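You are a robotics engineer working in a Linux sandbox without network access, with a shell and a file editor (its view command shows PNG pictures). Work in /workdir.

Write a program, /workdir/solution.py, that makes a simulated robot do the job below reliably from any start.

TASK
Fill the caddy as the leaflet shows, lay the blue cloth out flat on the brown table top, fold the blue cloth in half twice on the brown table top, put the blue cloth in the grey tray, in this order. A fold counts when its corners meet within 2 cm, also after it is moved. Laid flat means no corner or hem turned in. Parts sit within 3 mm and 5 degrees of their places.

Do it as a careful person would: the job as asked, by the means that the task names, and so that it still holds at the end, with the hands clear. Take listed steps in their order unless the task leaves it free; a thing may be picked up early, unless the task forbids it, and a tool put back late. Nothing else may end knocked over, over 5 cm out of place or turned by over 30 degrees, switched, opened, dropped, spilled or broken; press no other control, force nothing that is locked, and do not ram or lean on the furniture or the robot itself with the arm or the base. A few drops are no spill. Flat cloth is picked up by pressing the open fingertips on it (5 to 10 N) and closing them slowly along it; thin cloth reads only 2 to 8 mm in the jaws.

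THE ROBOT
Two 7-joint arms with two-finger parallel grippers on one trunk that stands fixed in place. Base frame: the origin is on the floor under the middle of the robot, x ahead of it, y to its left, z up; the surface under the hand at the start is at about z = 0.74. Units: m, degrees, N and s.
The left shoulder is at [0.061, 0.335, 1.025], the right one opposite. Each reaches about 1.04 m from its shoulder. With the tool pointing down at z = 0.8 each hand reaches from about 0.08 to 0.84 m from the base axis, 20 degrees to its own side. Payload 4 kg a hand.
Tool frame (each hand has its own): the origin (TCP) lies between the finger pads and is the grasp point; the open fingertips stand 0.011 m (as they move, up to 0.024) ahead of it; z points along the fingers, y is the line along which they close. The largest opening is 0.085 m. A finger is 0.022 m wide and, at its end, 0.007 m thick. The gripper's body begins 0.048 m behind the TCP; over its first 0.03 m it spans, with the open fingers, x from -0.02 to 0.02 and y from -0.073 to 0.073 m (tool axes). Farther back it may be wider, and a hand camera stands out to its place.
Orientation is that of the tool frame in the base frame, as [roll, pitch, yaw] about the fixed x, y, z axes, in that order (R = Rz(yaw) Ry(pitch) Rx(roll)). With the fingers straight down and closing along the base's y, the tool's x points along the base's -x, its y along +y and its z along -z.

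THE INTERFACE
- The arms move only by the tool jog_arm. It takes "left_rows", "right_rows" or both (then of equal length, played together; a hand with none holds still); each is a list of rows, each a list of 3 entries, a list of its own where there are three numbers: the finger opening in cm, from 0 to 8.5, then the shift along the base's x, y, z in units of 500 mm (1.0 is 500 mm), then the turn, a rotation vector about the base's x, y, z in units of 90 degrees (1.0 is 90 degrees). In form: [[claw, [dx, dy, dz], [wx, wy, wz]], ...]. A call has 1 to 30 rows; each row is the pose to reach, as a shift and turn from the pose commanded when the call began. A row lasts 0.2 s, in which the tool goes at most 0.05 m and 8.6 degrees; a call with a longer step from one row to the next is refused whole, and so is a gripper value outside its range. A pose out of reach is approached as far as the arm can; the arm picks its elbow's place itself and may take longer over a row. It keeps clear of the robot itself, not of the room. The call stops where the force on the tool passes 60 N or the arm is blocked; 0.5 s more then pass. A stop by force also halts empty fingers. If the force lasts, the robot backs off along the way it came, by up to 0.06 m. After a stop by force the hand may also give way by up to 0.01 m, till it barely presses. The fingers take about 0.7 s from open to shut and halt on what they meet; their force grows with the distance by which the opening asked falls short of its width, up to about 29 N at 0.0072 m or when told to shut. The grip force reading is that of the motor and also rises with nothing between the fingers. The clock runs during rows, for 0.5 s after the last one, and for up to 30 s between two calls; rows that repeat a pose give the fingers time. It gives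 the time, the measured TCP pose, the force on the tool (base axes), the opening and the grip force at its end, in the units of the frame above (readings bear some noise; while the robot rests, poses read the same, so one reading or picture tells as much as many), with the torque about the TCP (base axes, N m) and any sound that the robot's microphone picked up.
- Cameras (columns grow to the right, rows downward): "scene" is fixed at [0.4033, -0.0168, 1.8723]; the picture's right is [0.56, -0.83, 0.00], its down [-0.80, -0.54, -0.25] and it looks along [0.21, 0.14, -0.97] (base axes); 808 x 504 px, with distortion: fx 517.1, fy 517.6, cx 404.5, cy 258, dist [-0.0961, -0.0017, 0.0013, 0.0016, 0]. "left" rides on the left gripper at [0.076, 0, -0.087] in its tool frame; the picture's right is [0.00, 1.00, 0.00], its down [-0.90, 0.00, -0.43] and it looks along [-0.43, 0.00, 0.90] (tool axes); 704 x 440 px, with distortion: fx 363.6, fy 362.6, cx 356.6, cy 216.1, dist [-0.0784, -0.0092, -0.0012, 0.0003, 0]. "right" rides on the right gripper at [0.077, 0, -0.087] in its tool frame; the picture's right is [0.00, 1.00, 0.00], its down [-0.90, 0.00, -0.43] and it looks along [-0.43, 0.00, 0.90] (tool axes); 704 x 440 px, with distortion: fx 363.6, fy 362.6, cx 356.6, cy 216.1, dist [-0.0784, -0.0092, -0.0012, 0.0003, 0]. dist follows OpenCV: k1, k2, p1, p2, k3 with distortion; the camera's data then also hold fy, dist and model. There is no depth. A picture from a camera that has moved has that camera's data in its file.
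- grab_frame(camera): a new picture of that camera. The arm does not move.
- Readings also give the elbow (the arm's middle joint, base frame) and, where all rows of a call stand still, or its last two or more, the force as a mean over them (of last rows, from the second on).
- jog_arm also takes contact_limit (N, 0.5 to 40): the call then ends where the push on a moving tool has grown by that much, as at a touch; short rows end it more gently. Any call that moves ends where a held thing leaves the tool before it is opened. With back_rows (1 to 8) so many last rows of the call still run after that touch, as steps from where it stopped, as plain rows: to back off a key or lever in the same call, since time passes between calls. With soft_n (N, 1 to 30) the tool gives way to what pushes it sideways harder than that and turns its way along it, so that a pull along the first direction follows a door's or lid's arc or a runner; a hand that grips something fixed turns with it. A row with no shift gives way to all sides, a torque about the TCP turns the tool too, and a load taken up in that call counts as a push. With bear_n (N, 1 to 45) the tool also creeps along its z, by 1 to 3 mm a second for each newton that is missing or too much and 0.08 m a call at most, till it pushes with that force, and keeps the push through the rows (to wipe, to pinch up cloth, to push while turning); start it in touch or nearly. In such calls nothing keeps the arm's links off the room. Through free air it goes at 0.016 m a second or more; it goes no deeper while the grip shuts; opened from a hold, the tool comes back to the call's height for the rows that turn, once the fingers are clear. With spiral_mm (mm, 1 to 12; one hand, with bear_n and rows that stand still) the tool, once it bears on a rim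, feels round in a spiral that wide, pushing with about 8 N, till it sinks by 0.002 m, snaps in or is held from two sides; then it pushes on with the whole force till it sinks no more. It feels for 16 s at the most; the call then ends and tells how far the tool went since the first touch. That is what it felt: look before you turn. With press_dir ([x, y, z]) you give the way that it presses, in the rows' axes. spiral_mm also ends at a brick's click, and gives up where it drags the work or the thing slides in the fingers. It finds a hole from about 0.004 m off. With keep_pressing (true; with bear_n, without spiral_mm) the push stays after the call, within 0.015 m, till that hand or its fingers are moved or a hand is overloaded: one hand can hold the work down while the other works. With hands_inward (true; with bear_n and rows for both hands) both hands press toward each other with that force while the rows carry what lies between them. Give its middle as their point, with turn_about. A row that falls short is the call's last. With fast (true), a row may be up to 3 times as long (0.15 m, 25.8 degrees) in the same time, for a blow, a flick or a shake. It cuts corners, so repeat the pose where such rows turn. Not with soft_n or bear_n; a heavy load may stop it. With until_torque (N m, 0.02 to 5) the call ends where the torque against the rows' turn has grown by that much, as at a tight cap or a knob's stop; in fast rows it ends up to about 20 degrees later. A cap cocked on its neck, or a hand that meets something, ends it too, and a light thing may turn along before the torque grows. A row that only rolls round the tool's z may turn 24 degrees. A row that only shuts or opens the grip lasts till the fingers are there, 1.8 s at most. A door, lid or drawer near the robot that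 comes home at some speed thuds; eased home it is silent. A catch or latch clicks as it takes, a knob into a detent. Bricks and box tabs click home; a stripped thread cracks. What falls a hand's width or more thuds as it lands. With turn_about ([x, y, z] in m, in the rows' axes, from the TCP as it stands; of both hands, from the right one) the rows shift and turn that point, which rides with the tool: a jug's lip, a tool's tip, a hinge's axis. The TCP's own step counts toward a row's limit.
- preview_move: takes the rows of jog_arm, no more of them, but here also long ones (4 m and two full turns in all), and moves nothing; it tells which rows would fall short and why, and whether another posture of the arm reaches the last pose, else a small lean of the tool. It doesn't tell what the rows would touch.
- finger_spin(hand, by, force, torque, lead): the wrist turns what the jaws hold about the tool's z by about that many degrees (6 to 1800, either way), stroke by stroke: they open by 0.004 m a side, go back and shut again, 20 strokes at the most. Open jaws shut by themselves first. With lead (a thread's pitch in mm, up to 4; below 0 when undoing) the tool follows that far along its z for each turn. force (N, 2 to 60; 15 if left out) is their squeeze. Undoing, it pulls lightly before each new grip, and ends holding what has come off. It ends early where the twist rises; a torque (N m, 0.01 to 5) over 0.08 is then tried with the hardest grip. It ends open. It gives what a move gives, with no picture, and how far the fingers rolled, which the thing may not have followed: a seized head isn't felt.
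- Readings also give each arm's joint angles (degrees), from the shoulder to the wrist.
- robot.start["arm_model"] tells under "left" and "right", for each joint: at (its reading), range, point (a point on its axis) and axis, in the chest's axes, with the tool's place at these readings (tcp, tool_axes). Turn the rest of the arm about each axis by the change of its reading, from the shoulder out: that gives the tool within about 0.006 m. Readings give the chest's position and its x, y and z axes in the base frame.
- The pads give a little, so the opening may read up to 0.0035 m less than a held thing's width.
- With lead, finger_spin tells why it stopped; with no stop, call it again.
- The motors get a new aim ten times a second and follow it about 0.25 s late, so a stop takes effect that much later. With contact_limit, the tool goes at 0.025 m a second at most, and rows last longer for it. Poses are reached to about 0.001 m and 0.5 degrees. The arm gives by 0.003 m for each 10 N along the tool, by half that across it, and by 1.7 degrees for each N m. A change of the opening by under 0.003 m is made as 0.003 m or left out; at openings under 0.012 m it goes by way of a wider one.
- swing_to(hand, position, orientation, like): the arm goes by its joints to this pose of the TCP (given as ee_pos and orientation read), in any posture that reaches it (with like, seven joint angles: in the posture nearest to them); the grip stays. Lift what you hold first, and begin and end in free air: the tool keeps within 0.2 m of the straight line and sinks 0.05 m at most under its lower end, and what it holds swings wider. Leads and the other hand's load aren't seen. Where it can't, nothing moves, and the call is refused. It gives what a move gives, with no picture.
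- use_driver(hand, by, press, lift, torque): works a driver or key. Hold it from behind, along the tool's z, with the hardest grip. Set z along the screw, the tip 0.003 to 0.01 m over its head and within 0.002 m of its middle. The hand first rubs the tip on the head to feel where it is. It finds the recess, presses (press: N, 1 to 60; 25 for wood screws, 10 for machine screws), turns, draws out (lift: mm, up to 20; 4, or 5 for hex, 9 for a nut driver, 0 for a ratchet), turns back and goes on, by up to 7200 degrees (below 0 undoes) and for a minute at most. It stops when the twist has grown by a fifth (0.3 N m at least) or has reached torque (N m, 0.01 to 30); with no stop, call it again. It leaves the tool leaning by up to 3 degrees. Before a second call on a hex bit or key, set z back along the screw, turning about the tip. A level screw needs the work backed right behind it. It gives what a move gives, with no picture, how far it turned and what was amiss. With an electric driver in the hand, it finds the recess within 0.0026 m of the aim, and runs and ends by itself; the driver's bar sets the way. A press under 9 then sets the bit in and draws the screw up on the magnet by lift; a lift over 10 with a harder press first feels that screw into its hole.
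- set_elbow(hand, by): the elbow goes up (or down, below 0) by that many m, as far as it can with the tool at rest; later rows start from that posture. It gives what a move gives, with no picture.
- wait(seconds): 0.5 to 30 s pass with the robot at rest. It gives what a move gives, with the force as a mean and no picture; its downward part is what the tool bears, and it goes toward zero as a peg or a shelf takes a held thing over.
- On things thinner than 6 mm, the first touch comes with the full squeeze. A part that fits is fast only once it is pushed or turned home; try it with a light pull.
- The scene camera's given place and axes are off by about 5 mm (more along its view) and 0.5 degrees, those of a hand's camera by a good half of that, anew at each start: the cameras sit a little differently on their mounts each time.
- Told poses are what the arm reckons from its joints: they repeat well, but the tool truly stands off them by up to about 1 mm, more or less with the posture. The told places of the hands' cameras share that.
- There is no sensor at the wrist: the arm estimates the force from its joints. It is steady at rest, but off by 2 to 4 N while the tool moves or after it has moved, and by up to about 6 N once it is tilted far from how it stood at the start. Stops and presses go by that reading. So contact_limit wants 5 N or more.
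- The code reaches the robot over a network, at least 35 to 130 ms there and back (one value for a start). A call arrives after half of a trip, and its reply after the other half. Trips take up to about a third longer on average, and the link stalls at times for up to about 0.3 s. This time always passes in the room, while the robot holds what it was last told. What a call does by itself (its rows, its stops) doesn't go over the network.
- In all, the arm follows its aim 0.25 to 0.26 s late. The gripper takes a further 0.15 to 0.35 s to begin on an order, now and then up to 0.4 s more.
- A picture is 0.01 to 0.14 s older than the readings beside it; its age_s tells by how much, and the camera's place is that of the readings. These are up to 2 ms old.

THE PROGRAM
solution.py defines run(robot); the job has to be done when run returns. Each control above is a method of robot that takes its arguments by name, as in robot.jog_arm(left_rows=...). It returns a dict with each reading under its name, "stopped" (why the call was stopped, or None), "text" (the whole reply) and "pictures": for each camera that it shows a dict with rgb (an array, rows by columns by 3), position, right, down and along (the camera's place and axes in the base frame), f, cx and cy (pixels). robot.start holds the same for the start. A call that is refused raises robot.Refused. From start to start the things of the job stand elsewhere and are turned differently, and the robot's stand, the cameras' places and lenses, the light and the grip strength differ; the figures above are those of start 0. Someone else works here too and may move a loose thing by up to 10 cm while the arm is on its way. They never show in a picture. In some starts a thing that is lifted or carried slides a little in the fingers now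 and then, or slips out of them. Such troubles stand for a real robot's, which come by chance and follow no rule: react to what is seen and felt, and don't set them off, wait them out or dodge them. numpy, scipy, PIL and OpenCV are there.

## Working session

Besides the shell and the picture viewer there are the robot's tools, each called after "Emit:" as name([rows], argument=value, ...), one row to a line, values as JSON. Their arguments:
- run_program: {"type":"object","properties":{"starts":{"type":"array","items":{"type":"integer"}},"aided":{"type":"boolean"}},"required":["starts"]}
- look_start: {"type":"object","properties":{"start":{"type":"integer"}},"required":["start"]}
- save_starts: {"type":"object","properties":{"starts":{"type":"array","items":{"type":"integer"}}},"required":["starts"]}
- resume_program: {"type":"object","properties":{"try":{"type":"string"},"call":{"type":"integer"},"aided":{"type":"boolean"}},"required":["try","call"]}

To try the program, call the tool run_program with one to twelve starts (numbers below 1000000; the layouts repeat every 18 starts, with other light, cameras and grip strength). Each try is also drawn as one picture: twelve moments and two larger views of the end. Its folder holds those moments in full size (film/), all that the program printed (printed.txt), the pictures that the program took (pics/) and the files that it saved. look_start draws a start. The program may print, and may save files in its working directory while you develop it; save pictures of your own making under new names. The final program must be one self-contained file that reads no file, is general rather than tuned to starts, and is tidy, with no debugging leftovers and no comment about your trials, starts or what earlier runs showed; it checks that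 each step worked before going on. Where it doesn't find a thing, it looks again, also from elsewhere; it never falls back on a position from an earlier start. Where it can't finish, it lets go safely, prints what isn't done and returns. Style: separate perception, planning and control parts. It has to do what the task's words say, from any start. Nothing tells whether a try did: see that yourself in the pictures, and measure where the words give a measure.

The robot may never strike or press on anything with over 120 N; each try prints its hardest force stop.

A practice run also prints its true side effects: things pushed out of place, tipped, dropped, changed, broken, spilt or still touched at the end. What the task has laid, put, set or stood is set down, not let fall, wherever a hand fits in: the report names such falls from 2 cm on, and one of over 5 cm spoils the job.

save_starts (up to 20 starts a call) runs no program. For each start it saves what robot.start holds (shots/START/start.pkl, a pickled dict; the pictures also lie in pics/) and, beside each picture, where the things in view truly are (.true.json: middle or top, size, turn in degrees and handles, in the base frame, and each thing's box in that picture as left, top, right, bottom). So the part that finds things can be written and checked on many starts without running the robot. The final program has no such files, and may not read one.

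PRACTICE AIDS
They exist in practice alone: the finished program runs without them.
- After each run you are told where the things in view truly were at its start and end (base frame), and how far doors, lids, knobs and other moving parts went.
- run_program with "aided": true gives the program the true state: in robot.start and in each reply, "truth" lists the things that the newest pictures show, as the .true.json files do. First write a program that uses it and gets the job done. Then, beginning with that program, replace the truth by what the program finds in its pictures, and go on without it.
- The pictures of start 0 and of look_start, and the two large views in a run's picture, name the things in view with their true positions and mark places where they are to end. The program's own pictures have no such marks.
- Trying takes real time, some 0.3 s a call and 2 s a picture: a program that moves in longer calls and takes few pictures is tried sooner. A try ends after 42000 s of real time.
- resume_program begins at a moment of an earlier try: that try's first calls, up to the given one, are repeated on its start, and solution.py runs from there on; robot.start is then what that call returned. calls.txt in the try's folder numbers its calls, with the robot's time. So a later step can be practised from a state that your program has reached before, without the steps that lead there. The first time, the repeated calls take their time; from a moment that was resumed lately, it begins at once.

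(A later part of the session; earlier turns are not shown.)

```bash
cd /workdir; pip list 2>/dev/null | head -40; which gcc g++ cc clang; python3 --version; python3 -c "
import json,pickle,numpy as np
for s in range(18):
    T={}
    for c in ('scene','left','right'):
        for t in json.load(open(f'shots/{s}/pics/000_{c}.true.json'))['things']: T[t['name']]=t
    o=''
    if s>10:
      for n in ('cleaning caddy','screen cleaner','dusting brush','swab tube','putty tub','cloth tray'):
        t=T.get(n)
        c=t and t.get('centre',t.get('top'))
        o+=f' {n[:5]} '+(f\"{c[0]:.3f},{c[1]:.3f}\"+(f\",{t['yaw']:.0f}\" if n[0] in 'cg' else '') if t else 'None')
      print(s,o,T['brown table top']['top'],T['blue cloth']['centre'])
    t=T['blue cloth'];print(s,'   own',t['own_corners'])
"
```

```text
Python 3.13.15
0    own [[0.476, 0.161, 0.745], [0.53, 0.139, 0.741], [0.619, 0.032, 0.77], [0.6, 0.256, 0.741]]
1    own [[0.389, 0.128, 0.742], [0.446, 0.062, 0.741], [0.552, -0.018, 0.747], [0.547, 0.117, 0.755]]
2    own [[0.406, 0.075, 0.754], [0.452, 0.044, 0.741], [0.563, -0.05, 0.741], [0.509, 0.131, 0.745]]
3    own [[0.46, 0.078, 0.741], [0.502, 0.0, 0.741], [0.602, -0.081, 0.741], [0.553, 0.111, 0.741]]
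4    own [[0.445, 0.133, 0.747], [0.479, 0.061, 0.741], [0.615, 0.013, 0.741], [0.612, 0.153, 0.756]]
5    own [[0.41, 0.061, 0.751], [0.467, 0.027, 0.741], [0.615, -0.001, 0.741], [0.551, 0.126, 0.748]]
6    own [[0.484, 0.163, 0.746], [0.54, 0.124, 0.741], [0.625, 0.011, 0.741], [0.605, 0.227, 0.741]]
7    own [[0.415, 0.0, 0.754], [0.443, -0.052, 0.741], [0.563, -0.159, 0.744], [0.533, 0.006, 0.741]]
8    own [[0.514, 0.145, 0.747], [0.554, 0.108, 0.741], [0.661, -0.002, 0.741], [0.751, 0.135, 0.768]]
9    own [[0.491, -0.039, 0.741], [0.535, -0.074, 0.741], [0.667, -0.166, 0.741], [0.622, -0.026, 0.756]]
10    own [[0.477, 0.156, 0.755], [0.517, 0.068, 0.742], [0.624, 0.003, 0.741], [0.545, 0.169, 0.741]]
11  clean 0.578,0.442,157 scree 0.525,0.315 dusti 0.406,0.325 swab  0.574,0.174 putty 0.410,0.239 cloth 0.665,-0.371,-90 [0.69, -0.28, 0.74] [0.538, 0.027, 0.756]
11    own [[0.422, 0.051, 0.748], [0.466, -0.01, 0.741], [0.607, -0.041, 0.741], [0.575, 0.08, 0.748]]
12  clean 0.630,0.287,-119 scree 0.437,0.405 dusti 0.482,0.186 swab  0.518,0.414 putty 0.478,0.249 cloth 0.555,-0.206,-108 [0.69, -0.23, 0.74] [0.49, 0.069, 0.761]
12    own [[0.388, 0.103, 0.752], [0.441, 0.065, 0.741], [0.524, -0.033, 0.741], [0.485, 0.125, 0.747]]
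13  clean 0.671,0.330,-104 scree 0.446,0.169 dusti 0.562,0.397 swab  0.482,0.349 putty 0.535,0.245 cloth 0.593,-0.242,-87 [0.74, -0.23, 0.74] [0.543, 0.06, 0.756]
13    own [[0.434, 0.132, 0.748], [0.466, 0.064, 0.741], [0.576, -0.029, 0.744], [0.655, 0.148, 0.742]]
14  clean 0.591,0.449,-98 scree 0.437,0.181 dusti 0.486,0.321 swab  0.437,0.438 putty 0.562,0.201 cloth 0.513,-0.231,-116 [0.64, -0.23, 0.74] [0.481, 0.091, 0.758]
14    own [[0.372, 0.128, 0.743], [0.424, 0.081, 0.741], [0.534, -0.013, 0.741], [0.485, 0.15, 0.754]]
15  clean 0.608,0.244,81 scree 0.442,0.204 dusti 0.555,0.396 swab  0.523,0.234 putty 0.473,0.383 cloth 0.624,-0.199,-109 [0.69, -0.23, 0.74] [0.559, 0.059, 0.755]
15    own [[0.454, 0.121, 0.741], [0.496, 0.068, 0.741], [0.622, -0.032, 0.741], [0.609, 0.131, 0.742]]
16  clean 0.645,0.336,32 scree 0.785,0.550 dusti 0.553,0.447 swab  0.737,0.459 putty 0.476,0.469 cloth 0.617,-0.106,-84 [0.74, -0.13, 0.74] [0.564, 0.142, 0.758]
16    own [[0.464, 0.179, 0.743], [0.513, 0.122, 0.741], [0.597, 0.037, 0.741], [0.568, 0.236, 0.741]]
17  clean 0.591,0.309,84 scree 0.315,0.405 dusti 0.564,0.484 swab  0.424,0.272 putty 0.474,0.339 cloth 0.463,-0.182,-86 [0.64, -0.18, 0.74] [0.524, 0.104, 0.758]
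17    own [[0.426, 0.16, 0.75], [0.46, 0.113, 0.741], [0.545, 0.004, 0.741], [0.573, 0.146, 0.753]]which: no gcc in (/usr/local/sbin:/usr/local/bin:/usr/sbin:/usr/bin:/sbin:/bin)
which: no g++ in (/usr/local/sbin:/usr/local/bin:/usr/sbin:/usr/bin:/sbin:/bin)
which: no cc in (/usr/local/sbin:/usr/local/bin:/usr/sbin:/usr/bin:/sbin:/bin)
which: no clang in (/usr/local/sbin:/usr/local/bin:/usr/sbin:/usr/bin:/sbin:/bin)
```

```bash
cd /workdir; mkdir -p dev; cat > dev/explib.py <<'EOF'
import numpy as np, cv2, pickle, time
from scipy.spatial.transform import Rotation as Rot, Slerp
def down(yaw=0., tilt=0., roll=0.):
    """tool down; yaw about z; tilt>0 leans the fingers forward (away from the camera side)"""
    return Rot.from_euler('z',yaw,degrees=True)*Rot.from_euler('x',roll,degrees=True)*Rot.from_euler('y',-tilt,degrees=True)*Rot.from_euler('xyz',[180,0,180],degrees=True)
class X:
    def __init__(s,robot):
        s.r=robot; s.last=robot.start; s.g={h:min(8.5,s.last[h+'_opening']*100) for h in('left','right')}
        for h in s.g:
            if s.g[h]<1.0: s.g[h]=0
        s.n=0
    def pos(s,h): return np.array(s.last[h+'_ee_pos'])
    def rot(s,h): return Rot.from_euler('xyz',s.last[h+'_orientation'],degrees=True)
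    def say(s,tag,hs=('left','right')):
        L=s.last
        print(tag,'t',L['t'],'stop',L.get('stopped'),*[f"| {h} {L[h+'_ee_pos']} {L[h+'_orientation']} F{L[h+'_force']} o{L[h+'_opening']} f{L[h+'_finger_force']}" for h in hs])
        for t in L.get('truth',[]) if not isinstance(L.get('truth'),dict) else L['truth'].get('things',[]):
            if t['name']=='blue cloth': print('    cloth',t.get('own_corners'),t.get('lies_open'),t.get('top_z'))
    def move(s,step=0.04,astep=8,hold=0,kw={},**tg):
        """tg: hand=(pos,rot,grip)"""
        n=1
        for h,(p,R,g) in tg.items():
            if p is not None: n=max(n,int(np.ceil(np.linalg.norm(np.array(p)-s.pos(h))/step)))
            if R is not None: n=max(n,int(np.ceil(np.degrees((R*s.rot(h).inv()).magnitude())/astep)))
        k=int(np.ceil(n/(30-hold))); m=int(np.ceil(n/k))
        for j in range(k):
            rows={}
            for h,(p,R,g) in tg.items():
                if g is not None: s.g[h]=g
                d=np.zeros(3) if p is None else (np.array(p)-s.pos(h))/(k-j)
                w=np.zeros(3) if R is None else (R*s.rot(h).inv()).as_rotvec(degrees=True)/(k-j)
                rr=[[float(s.g[h]),(d*(i+1)/m/0.5).tolist(),(w*(i+1)/m/90).tolist()] for i in range(m)]
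                rows[h+'_rows']=rr+[rr[-1]]*hold
            s.last=s.r.jog_arm(**rows,**kw)
            if s.last['stopped']: break
        return s.last
    def snap(s,cam,name):
        r=s.r.grab_frame(camera=cam); p=r['pictures'][cam]
        pickle.dump((p,r.get('truth')),open(f'{name}.pkl','wb')); cv2.imwrite(f'{name}.png',p['rgb'][...,::-1]); return p
    def truth(s,name):
        T=s.last['truth']
        for t in (T['things'] if isinstance(T,dict) else T):
            if t['name']==name: return t
EOF
cat > dev/e1.py <<'EOF'
def run(robot):
    x=X(robot)
    print(type(robot.start['truth']), str(robot.start['truth'])[:300])
    t0=time.time()
    r=x.move(left=([0.62,0.25,1.0],down(0,35),8.5),right=([0.45,-0.35,1.05],down(0),8.5))
    print(r['text']); print(r.keys(), r['pictures'].keys(), time.time()-t0)
    x.snap('left','leaflet')
    x.move(left=([0.72,0.25,0.95],down(0,35),8.5)); x.snap('left','leaflet2')
    x.move(left=([0.70,0.48,0.92],down(-21,-10),8.5)); x.snap('left','caddy'); x.say('caddy')
    x.move(left=([0.575,0.139,0.92],down(0,-20),8.5)); x.snap('left','cloth'); x.say('cloth')
    x.move(left=([0.575,0.139,1.1],down(0,-20),8.5)); x.snap('left','cloth2'); x.say('cloth')
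    x.snap('scene','scene')
    print(time.time()-t0)
EOF
cat dev/explib.py dev/e1.py > solution.py
```

```text
(no output)
```

Emit:
run_program(starts=[0], aided=true)

```text
start 0: the program ran to its end; ended at 10 s after 11 calls; force stops 0; side effects: none; picture: runs/002_start0/film.png
truly, at the start (base frame, m): cleaning caddy middle [0.731, 0.481, 0.755], turned 69.0 degrees; screen cleaner middle [0.421, 0.219, 0.791], turned 99.0 degrees; dusting brush middle [0.473, 0.325, 0.783], turned 155.0 degrees; swab tube middle [0.617, 0.494, 0.782], turned -68.0 degrees; putty tub middle [0.439, 0.49, 0.769], turned 89.0 degrees; blue cloth middle [0.575, 0.139, 0.758], its own corners [[0.476, 0.161, 0.745], [0.53, 0.139, 0.741], [0.619, 0.032, 0.77], [0.6, 0.256, 0.741]], 22% lying open; brown table top top [0.74, -0.18, 0.74], turned -90.0 degrees; cloth tray top [0.652, -0.163, 0.744], turned -66.0 degrees; grey tray middle [0.652, -0.163, 0.752], turned -66.0 degrees; white spacer middle [0.565, -0.36, 0.751], turned -90.0 degrees; white spacer middle [0.49, -0.36, 0.751], turned -90.0 degrees; white spacer middle [0.565, -0.406, 0.751], turned -90.0 degrees; white spacer middle [0.49, -0.406, 0.751], turned -90.0 degrees; white spacer middle [0.565, -0.452, 0.751], turned -90.0 degrees; white spacer middle [0.49, -0.452, 0.751], turned -90.0 degrees
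truly, at the end (base frame, m): cleaning caddy middle [0.731, 0.481, 0.755], turned 69.0 degrees; screen cleaner middle [0.421, 0.219, 0.791], turned 99.0 degrees; dusting brush middle [0.473, 0.325, 0.783], turned 155.0 degrees; swab tube middle [0.617, 0.494, 0.782], turned -68.0 degrees; putty tub middle [0.439, 0.49, 0.769], turned 89.0 degrees; blue cloth middle [0.575, 0.139, 0.758], its own corners [[0.476, 0.161, 0.745], [0.53, 0.139, 0.741], [0.619, 0.032, 0.77], [0.6, 0.256, 0.741]], 22% lying open; brown table top top [0.74, -0.18, 0.74], turned -90.0 degrees; cloth tray top [0.652, -0.163, 0.744], turned -66.0 degrees; white spacer middle [0.49, -0.36, 0.751], turned -90.0 degrees; white spacer middle [0.49, -0.406, 0.751], turned -90.0 degrees; white spacer middle [0.49, -0.452, 0.751], turned -90.0 degrees; white spacer middle [0.565, -0.36, 0.751], turned -90.0 degrees; white spacer middle [0.565, -0.406, 0.751], turned -90.0 degrees; white spacer middle [0.49, -0.498, 0.751], turned -90.0 degrees; white spacer middle [0.565, -0.452, 0.751], turned -90.0 degrees; white spacer middle [0.565, -0.498, 0.751], turned -90.0 degrees
e': [0.731, 0.481, 0.755], 'size': [0.204, 0.056, 0.03], 'yaw': 69.0, 'tilt': 0, 'foot_top_z': [0.74, 0.77]}, {'name': 'screen cleaner', 'centre': [0.421, 0.219, 0.791], 'size': [0.034, 0.034, 0.102], 'yaw': 99.0, 'tilt': 0, 'foot_top_z': [0.74, 0.842]}, {'name': 'd
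t: 2.1
left_ee_pos: [0.6202, 0.2499, 1.0]
left_orientation: [-179.9, 35.0, -180.0]
left_force: [0.8, -2.0, 0.7]
left_torque: [0.03, 0.16, 0.17]
left_opening: 0.0853
left_finger_force: 0.0
left_joint angles: [42.8, 20.4, 41.6, 106.6, -23.2, 24.1, -168.8]
left_elbow: [0.1751, 0.2329, 1.4179]
right_ee_pos: [0.4499, -0.3502, 1.05]
right_orientation: [179.9, 0.1, 180.0]
right_force: [-0.1, 0.0, 1.0]
right_torque: [0.0, 0.18, -0.18]
right_opening: 0.0853
right_finger_force: 0.1
right_joint angles: [-32.3, 15.2, -37.7, 91.6, 9.4, 76.4, 173.3]
right_elbow: [0.146, -0.3931, 1.4319]
left joints allow a turn about the tool's z of: [360.0, -40.0]
right joints allow a turn about the tool's z of: [360.0, 0.0]
chest position: [0.0002, 0.0, 1.025]
chest axes: [[1.0, -0.0001, 0.0], [0.0001, 1.0, 0.0], [0.0, 0.0, 1.0]]
dict_keys(['stopped', 'text', 't', 'left_ee_pos', 'left_orientation', 'left_force', 'left_torque', 'left_opening', 'left_finger_force', 'left_joint angles', 'left_elbow', 'right_ee_pos', 'right_orientation', 'right_force', 'right_torque', 'right_opening', 'right_finger_force', 'right_joint angles', 'right_elbow', "left joints allow a turn about the tool's z of", "right joints allow a turn about the tool's z of", 'chest position', 'chest axes', 'truth', 'pictures']) dict_keys([]) 5.003384590148926
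caddy t 5.8 stop None | left [0.6994, 0.4805, 0.9195] [-179.9, -9.9, 158.9] F[-0.5, -1.8, 1.4] o0.0853 f0.2 | right [0.4498, -0.3503, 1.05] [180.0, 0.1, 180.0] F[-0.7, -0.8, 0.3] o0.0853 f0.0
    cloth [[0.476, 0.161, 0.745], [0.53, 0.139, 0.741], [0.619, 0.032, 0.77], [0.6, 0.256, 0.741]] 0.22 0.794
cloth t 8.5 stop None | left [0.5754, 0.1388, 0.9215] [179.5, -19.9, 179.9] F[0.8, 0.5, 2.9] o0.0853 f0.1 | right [0.45, -0.3499, 1.05] [180.0, 0.1, 180.0] F[-1.3, -0.6, 0.8] o0.0853 f0.2
    cloth [[0.476, 0.161, 0.745], [0.53, 0.139, 0.741], [0.619, 0.032, 0.77], [0.6, 0.256, 0.741]] 0.22 0.794
cloth t 9.8 stop None | left [0.5742, 0.1388, 0.9676] [-179.9, -19.6, -180.0] F[0.1, -0.2, 1.5] o0.0853 f0.1 | right [0.45, -0.3499, 1.05] [180.0, 0.1, 180.0] F[-1.4, -0.3, 0.8] o0.0853 f0.1
    cloth [[0.476, 0.161, 0.745], [0.53, 0.139, 0.741], [0.619, 0.032, 0.77], [0.6, 0.256, 0.741]] 0.22 0.794
26.5679931640625
```

```bash
cd /workdir; ls runs/002_start0 runs/002_start0/*/; cat runs/002_start0/calls.txt | cut -c1-200; cat > dev/mont.py <<'EOF'
import sys,cv2,numpy as np
# usage: mont.py out cols scale files...
out,cols,sc=sys.argv[1],int(sys.argv[2]),float(sys.argv[3])
ims=[]
for f in sys.argv[4:]:
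    im=cv2.imread(f)
    if im is None: continue
    im=cv2.resize(im,None,fx=sc,fy=sc,interpolation=cv2.INTER_AREA if sc<1 else cv2.INTER_CUBIC)
    cv2.putText(im,f.split('/')[-1][:-4] if len(set(a.rsplit('/',1)[0] for a in sys.argv[4:]))==1 else '/'.join(f.split('/')[-2:])[:-4],(4,14),0,0.45,(0,255,255),1); ims.append(im)
H=max(i.shape[0] for i in ims);W=max(i.shape[1] for i in ims)
R=-(-len(ims)//cols); M=np.zeros((R*H,cols*W,3),np.uint8)
for k,i in enumerate(ims): M[k//cols*H:k//cols*H+i.shape[0],k%cols*W:k%cols*W+i.shape[1]]=i
cv2.imwrite(out,M)
EOF
cd runs/002_start0; python3 ../../dev/mont.py ../../tmp/a.png 2 1 $(find . -name leaflet.png) $(find . -name leaflet2.png) $(find . -name caddy.png) $(find . -name cloth.png)
```

```text
runs/002_start0:
caddy.pkl
caddy.png
calls.txt
cloth.pkl
cloth.png
cloth2.pkl
cloth2.png
film
film.png
leaflet.pkl
leaflet.png
leaflet2.pkl
leaflet2.png
pics
printed.txt
scene.pkl
scene.png
solution.py

runs/002_start0/film/:
00_0s.png
01_0s.png
02_6s.png
03_6s.png
04_6s.png
05_6s.png
06_10s.png
07_10s.png
08_10s.png
09_10s.png
10_10s.png
11_10s.png

runs/002_start0/pics/:
000_left.json
000_left.png
000_right.json
000_right.png
000_scene.json
000_scene.png
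002_left.json
002_left.png
004_left.json
004_left.png
007_left.json
007_left.png
009_left.json
009_left.png
011_left.json
011_left.png
012_scene.json
012_scene.png
1 2.1 s jog_arm
2 2.2 s grab_frame
3 3.4 s jog_arm
4 3.4 s grab_frame
5 5.8 s jog_arm
6 5.8 s grab_frame
7 8.5 s jog_arm
8 8.8 s grab_frame
9 9.8 s jog_arm
10 9.8 s grab_frame
11 9.9 s grab_frame
```

View /workdir/tmp/a.png

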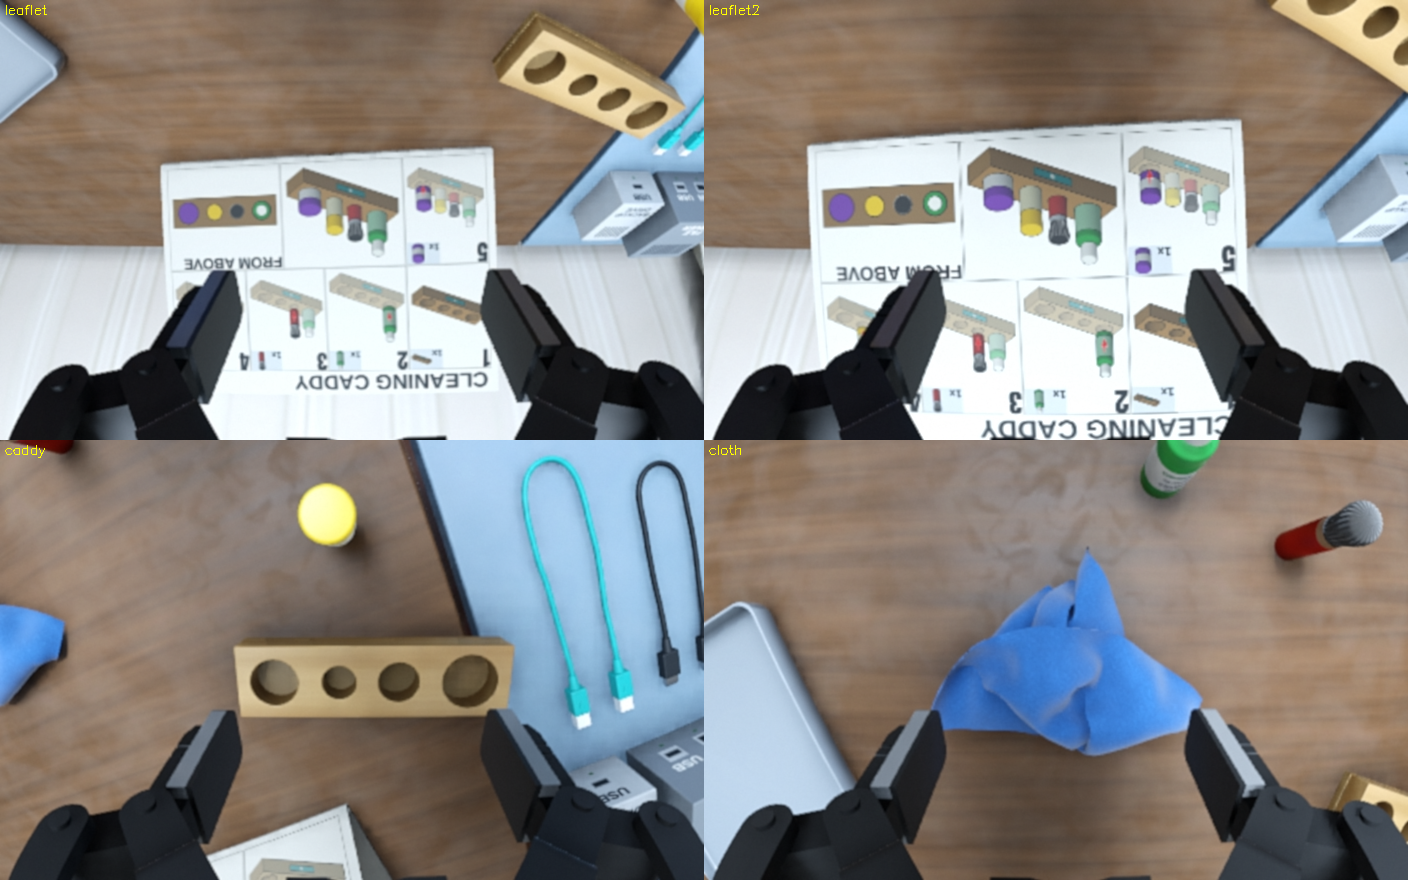

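```bash
cd /workdir; cat >> dev/explib.py <<'EOF'
    def rows(s,h,gs,**kw):
        hs=[h] if isinstance(h,str) else h
        s.last=s.r.jog_arm(**{k+'_rows':[[float(g),[0,0,0],[0,0,0]] for g in gs] for k in hs},**kw)
        for k in hs: s.g[k]=gs[-1]
        return s.last
EOF
cat > dev/e2.py <<'EOF'
def run(robot):
    x=X(robot); t0=time.time()
    # fingertip reach at several openings
    x.move(left=([0.42,0.30,0.9],down(0),8.5),right=([0.45,-0.25,1.0],down(60),8.5))
    for g in (8.5,6,4,2,0):
        x.move(left=([0.42,0.30,0.775],down(0),g),hold=2)
        x.rows('left',[g]*4,bear_n=6); x.say(f'touch {g}',['left'])
    x.move(left=([0.42,0.30,0.85],down(0),4))
    print(time.time()-t0)
    c=np.array([0.464,0.179]); m=np.array([0.564,0.142]); u=(m-c)/np.linalg.norm(m-c)
    p=c+0.025*u; yaw=np.degrees(np.arctan2(u[1],u[0]))
    x.move(left=([*p,0.85],down(yaw),4)); x.snap('left','a0')
    x.move(left=([*p,0.775],down(yaw),4))
    x.rows('left',[4]*4,bear_n=7); x.say('press',['left']); x.snap('left','a1')
    x.rows('left',list(np.linspace(4,0,11))+[0,0],bear_n=7); x.say('pinch',['left']); x.snap('left','a2')
    print(time.time()-t0)
    x.move(left=([*p,0.82],None,0),step=0.02); x.say('lift',['left']); x.snap('left','a3')
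    x.move(left=([0.53,0.15,1.22],None,0),step=0.025,hold=3); x.say('lift',['left']); x.snap('scene','a4')
    print(time.time()-t0)
    x.move(right=([0.5,-0.15,1.0],down(80,50),8.5)); x.snap('right','a5'); x.say('look')
    print(time.time()-t0)
EOF
cat dev/explib.py dev/e2.py > solution.py
```

```text
(no output)
```

Emit:
run_program(starts=[16], aided=true)

```text
start 16: the program ran to its end; ended at 43 s after 25 calls; force stops 0; side effects: screen cloth is still touched; picture: runs/003_start16/film.png
truly, at the start (base frame, m): cleaning caddy middle [0.645, 0.336, 0.755], turned 32.0 degrees; screen cleaner middle [0.785, 0.55, 0.791], turned -178.0 degrees; dusting brush middle [0.553, 0.447, 0.783], turned 99.0 degrees; swab tube middle [0.737, 0.459, 0.782], turned 168.0 degrees; putty tub middle [0.476, 0.469, 0.769], turned 62.0 degrees; blue cloth middle [0.564, 0.142, 0.758], its own corners [[0.464, 0.179, 0.743], [0.513, 0.122, 0.741], [0.597, 0.037, 0.741], [0.568, 0.236, 0.741]], 22% lying open; brown table top top [0.74, -0.13, 0.74], turned -90.0 degrees; cloth tray top [0.617, -0.106, 0.744], turned -84.0 degrees; grey tray middle [0.617, -0.106, 0.752], turned -84.0 degrees; white spacer middle [0.49, -0.31, 0.751], turned -90.0 degrees
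truly, at the end (base frame, m): cleaning caddy middle [0.645, 0.336, 0.755], turned 32.0 degrees; screen cleaner middle [0.785, 0.55, 0.791], turned -178.0 degrees; dusting brush middle [0.553, 0.447, 0.783], turned 99.0 degrees; swab tube middle [0.737, 0.459, 0.782], turned 168.0 degrees; putty tub middle [0.476, 0.469, 0.769], turned 62.0 degrees; blue cloth middle [0.57, 0.132, 1.11], its own corners [[0.503, 0.16, 1.199], [0.567, 0.146, 1.099], [0.601, 0.088, 0.933], [0.527, 0.191, 1.049]], 14% lying open; brown table top top [0.74, -0.13, 0.74], turned -90.0 degrees; cloth tray top [0.617, -0.106, 0.744], turned -84.0 degrees; white spacer middle [0.49, -0.31, 0.751], turned -90.0 degrees; grey tray middle [0.617, -0.106, 0.752], turned -84.0 degrees; white spacer middle [0.565, -0.31, 0.751], turned -90.0 degrees; white spacer middle [0.49, -0.356, 0.751], turned -90.0 degrees; white spacer middle [0.565, -0.356, 0.751], turned -90.0 degrees; white spacer middle [0.49, -0.402, 0.751], turned -90.0 degrees; white spacer middle [0.565, -0.402, 0.751], turned -90.0 degrees; white spacer middle [0.565, -0.448, 0.751], turned -90.0 degrees
touch 8.5 t 6.9 stop None | left [0.4198, 0.3002, 0.7666] [179.9, 0.0, 180.0] F[-1.2, 1.5, -0.1] o0.0851 f0.1
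    cloth [[0.464, 0.179, 0.743], [0.513, 0.122, 0.741], [0.597, 0.037, 0.741], [0.568, 0.236, 0.741]] 0.22 0.792
touch 6 t 9.4 stop None | left [0.4201, 0.2995, 0.764] [179.9, 0.0, 180.0] F[-0.1, 0.7, -1.0] o0.0605 f0.0
    cloth [[0.464, 0.179, 0.743], [0.513, 0.122, 0.741], [0.597, 0.037, 0.741], [0.568, 0.236, 0.741]] 0.22 0.792
touch 4 t 11.9 stop None | left [0.4198, 0.3004, 0.7638] [-179.6, 0.1, -179.9] F[-1.5, 1.0, -0.7] o0.0403 f0.0
    cloth [[0.464, 0.179, 0.743], [0.513, 0.122, 0.741], [0.597, 0.037, 0.741], [0.568, 0.236, 0.741]] 0.22 0.792
touch 2 t 14.4 stop None | left [0.4196, 0.3004, 0.7646] [179.9, -0.1, -179.9] F[-0.2, 1.3, -1.3] o0.0203 f0.0
    cloth [[0.464, 0.179, 0.743], [0.513, 0.122, 0.741], [0.597, 0.037, 0.741], [0.568, 0.236, 0.741]] 0.22 0.792
touch 0 t 16.9 stop None | left [0.4202, 0.2991, 0.7648] [179.9, -0.1, 179.7] F[-0.4, 0.0, -0.8] o0.0 f18.2
    cloth [[0.464, 0.179, 0.743], [0.513, 0.122, 0.741], [0.597, 0.037, 0.741], [0.568, 0.236, 0.741]] 0.22 0.792
39.85725712776184
press t 23.3 stop None | left [0.4871, 0.1688, 0.7638] [179.9, -0.1, 159.5] F[0.2, 0.9, 1.0] o0.0399 f0.0
    cloth [[0.463, 0.176, 0.741], [0.513, 0.122, 0.741], [0.597, 0.036, 0.741], [0.566, 0.237, 0.741]] 0.22 0.792
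pinch t 33.3 stop None | left [0.4882, 0.1686, 0.7637] [180.0, 0.1, 159.6] F[1.2, 1.7, 6.9] o0.0028 f6.6
    cloth [[0.462, 0.177, 0.745], [0.513, 0.122, 0.741], [0.597, 0.036, 0.741], [0.564, 0.242, 0.741]] 0.22 0.791
154.78243041038513
lift t 34.6 stop None | left [0.4864, 0.1706, 0.8171] [-180.0, 0.1, 159.5] F[0.2, 0.8, -1.6] o0.0028 f6.9
    cloth [[0.461, 0.18, 0.798], [0.491, 0.145, 0.741], [0.596, 0.033, 0.741], [0.536, 0.225, 0.745]] 0.22 0.831
lift t 39.5 stop None | left [0.5288, 0.1504, 1.2186] [179.9, 0.2, 159.6] F[-1.1, 1.0, -1.2] o0.0028 f7.1
    cloth [[0.503, 0.16, 1.199], [0.566, 0.147, 1.099], [0.602, 0.088, 0.933], [0.526, 0.191, 1.049]] 0.14 1.231
209.33563613891602
look t 42.6 stop None | left [0.529, 0.15, 1.2184] [179.9, 0.2, 159.6] F[-1.6, 0.7, -0.9] o0.0028 f6.7 | right [0.4921, -0.1649, 1.0003] [178.2, 43.5, -104.1] F[0.0, -2.0, -0.2] o0.0851 f0.0
    cloth [[0.503, 0.16, 1.199], [0.567, 0.146, 1.099], [0.602, 0.088, 0.933], [0.527, 0.191, 1.049]] 0.14 1.23
235.49467253684998
```

```bash
cd /workdir/runs/003_start16; python3 ../../dev/mont.py ../../tmp/a.png 2 0.9 a0.png a1.png a2.png a3.png a4.png a5.png
```

```text
(no output)
```

View /workdir/tmp/a.png

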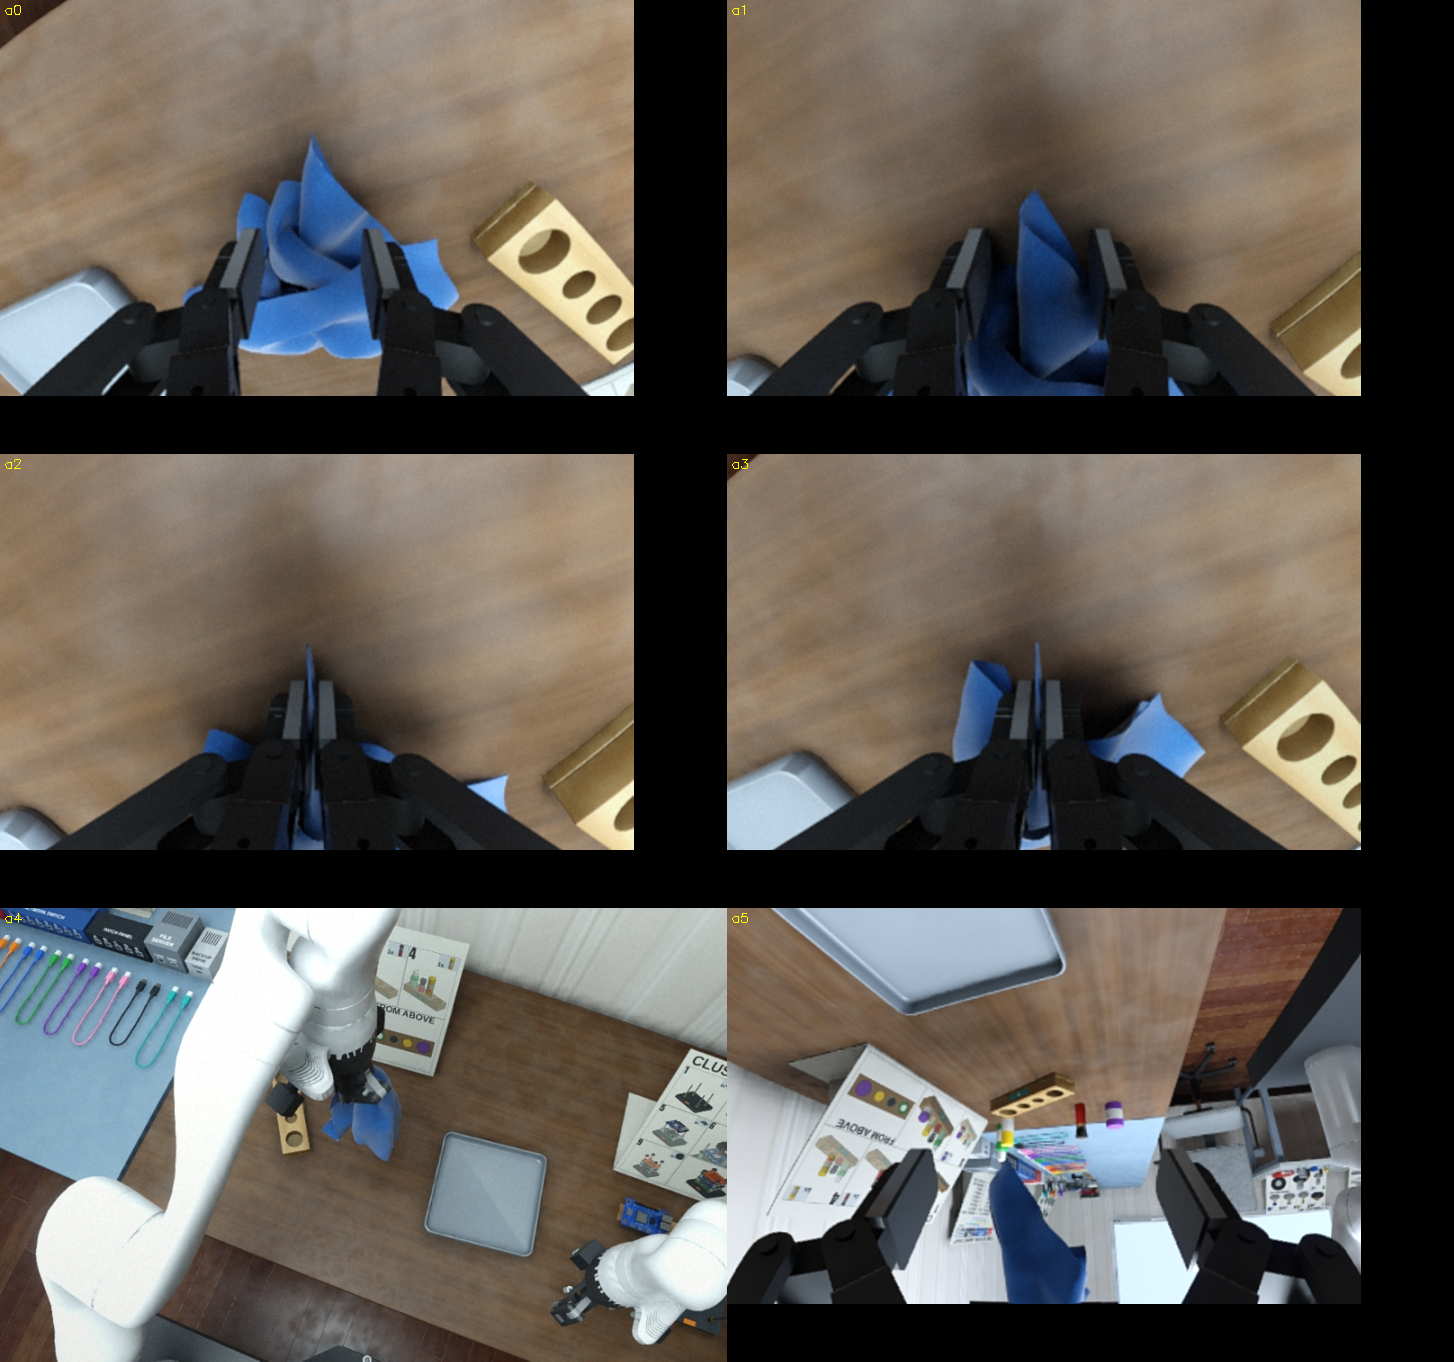

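```bash
cd /workdir; cat > dev/explib.py <<'EOF'
import numpy as np, cv2, pickle, time
from scipy.spatial.transform import Rotation as Rot, Slerp
def down(yaw=0., tilt=0., roll=0.):
    """tool down; yaw about z; tilt>0 leans the fingers forward (away from the camera side)"""
    return Rot.from_euler('z',yaw,degrees=True)*Rot.from_euler('x',roll,degrees=True)*Rot.from_euler('y',-tilt,degrees=True)*Rot.from_euler('xyz',[180,0,180],degrees=True)
CAM=np.array([0.076,0,-0.087])
def wrapyaw(y,lo=-340): return (y-lo)%360+lo
def symyaw(y,near): return near+(y-near+90)%180-90
def campose(p,yaw=-180,tilt=-15):
    return (np.array(p)-down(yaw,tilt).apply(CAM),(yaw,tilt,0),8.5)
class X:
    def __init__(s,robot):
        s.r=robot; s.last=robot.start; s.g={h:min(8.5,s.last[h+'_opening']*100) for h in('left','right')}
        for h in s.g:
            if s.g[h]<1.0: s.g[h]=0
        s.T={}; s.upd(); s.t0=time.time()
    def upd(s):
        for t in s.last.get('truth',[]): s.T[t['name']]=t
    def pos(s,h): return np.array(s.last[h+'_ee_pos'])
    def rot(s,h): return Rot.from_euler('xyz',s.last[h+'_orientation'],degrees=True)
    def ytr(s,h):
        y,r,t=(s.rot(h)*down().inv()).as_euler('ZXY',degrees=True)
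        j7=s.last[h+'_joint angles'][6]; est=-165-j7 if h=='left' else j7-165
        return np.array([est+(y-est+180)%360-180,-t,r])
    def say(s,tag,hs=('left','right')):
        L=s.last
        print(tag,'t',L['t'],'rt',round(time.time()-s.t0),L.get('stopped') or '',*[f"|{h[0]} {s.pos(h).round(3).tolist()} {s.ytr(h).round().tolist()} F{L[h+'_force']} o{L[h+'_opening']} f{L[h+'_finger_force']}" for h in hs])
        t=s.T.get('blue cloth')
        if t: print('    cloth',t.get('own_corners'),t.get('lies_open'),t.get('top_z'))
    def move(s,step=0.04,astep=8,hold=0,kw={},**tg):
        return s.path(step,astep,hold,kw,**{h:[v] for h,v in tg.items()})
    def path(s,step=0.04,astep=8,hold=0,kw={},**tg):
        """tg: hand=[(pos,(yaw,tilt,roll),grip),...]"""
        cur={h:(s.pos(h),s.ytr(h)) for h in tg}; seq={h:[] for h in tg}
        for k in range(len(next(iter(tg.values())))):
            n=1; nxt={}
            for h in tg:
                p,a,g=tg[h][k]
                p=cur[h][0] if p is None else np.array(p,float)
                a=cur[h][1] if a is None else np.array((list(np.atleast_1d(a))+[0,0])[:3],float)
                if g is not None: s.g[h]=g
                nxt[h]=(p,a); da=np.abs(a-cur[h][1])
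                pure=da[1:].max()<1.5 and np.linalg.norm(p-cur[h][0])<0.002 and np.abs(a[1:]).max()<1.5 and False
                n=max(n,int(np.ceil(np.linalg.norm(p-cur[h][0])/step)),int(np.ceil(np.linalg.norm(da)*1.02/astep)))
            for h in tg:
                for i in range(n):
                    f=(i+1)/n; seq[h].append((cur[h][0]*(1-f)+nxt[h][0]*f,down(*(cur[h][1]*(1-f)+nxt[h][1]*f)),s.g[h]))
            cur=nxt
        for h in seq: seq[h]+=[seq[h][-1]]*hold
        N=len(next(iter(seq.values()))); i=0
        while i<N:
            m=min(30,N-i)
            for h in seq:
                for j in range(m):
                    if np.degrees((seq[h][i+j][1]*s.rot(h).inv()).magnitude())>170: m=j; break
            rows={h+'_rows':[[float(g),((p-s.pos(h))/0.5).tolist(),((R*s.rot(h).inv()).as_rotvec(degrees=True)/90).tolist()] for p,R,g in seq[h][i:i+m]] for h in seq}
            s.last=s.r.jog_arm(**rows,**kw); s.upd(); i+=m
            if s.last['stopped']: print('STOP',s.last['stopped']); break
            bad=[h for h in seq if np.linalg.norm(seq[h][i-1][0]-s.pos(h))>0.012 or np.degrees((seq[h][i-1][1]*s.rot(h).inv()).magnitude())>4]
            if bad: print('SHORT',bad,[s.last[h+'_joint angles'] for h in bad],seq[bad[0]][i-1][0],s.pos(bad[0]),s.ytr(bad[0]),s.last['text'].split('\n')[0][:200]); break
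        return s.last
    def snap(s,cam,name):
        r=s.r.grab_frame(camera=cam); p=r['pictures'][cam]
        for t in r.get('truth',[]): s.T[t['name']]=t
        pickle.dump((p,dict(s.T),{k:v for k,v in s.last.items() if k not in('pictures','truth')}),open(f'{name}.pkl','wb')); cv2.imwrite(f'{name}.png',p['rgb'][...,::-1]); return p
    def rows(s,h,gs,**kw):
        hs=[h] if isinstance(h,str) else h
        s.last=s.r.jog_arm(**{k+'_rows':[[float(g),[0,0,0],[0,0,0]] for g in gs] for k in hs},**kw); s.upd()
        for k in hs: s.g[k]=gs[-1]
        return s.last
    def corners(s): return np.array(s.T['blue cloth']['own_corners'])
EOF
cat > dev/e3.py <<'EOF'
def run(robot):
    x=X(robot)
    x.move(left=([0.47,0.36,1.12],-90,8.5),right=([0.47,-0.25,1.12],-90,8.5))
    x.move(left=campose([0.55,0.33,1.29]),right=campose([0.55,-0.2,1.29]))
    x.snap('left','sl'); x.snap('right','sr'); print(x.last['left_joint angles'],x.last['right_joint angles'])
    c=x.T['blue cloth']['centre']
    x.move(left=campose([c[0],c[1],1.05]),right=([0.45,-0.4,1.15],None,None)); x.snap('left','cloth'); print(x.last['left_joint angles'])
    t=x.T['cleaning caddy']; c=t['centre']
    y0=symyaw(t['yaw'],-180)
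    for k,y in enumerate((y0-90,y0,y0+90)):
        y=float(np.clip(y,-300,-30))
        x.move(left=([c[0],c[1],0.90],y,8.5)); x.snap('left',f'caddy{k}'); print(y,x.last['left_joint angles'])
    for n in ('screen cleaner','dusting brush','swab tube','putty tub'):
        t=x.T[n]; c=t['centre']
        x.move(left=([c[0],c[1],0.90],y0,8.5)); x.snap('left',n.split()[0])
    print(time.time()-x.t0)
EOF
cat dev/explib.py dev/e3.py > solution.py
```

```text
(no output)
```

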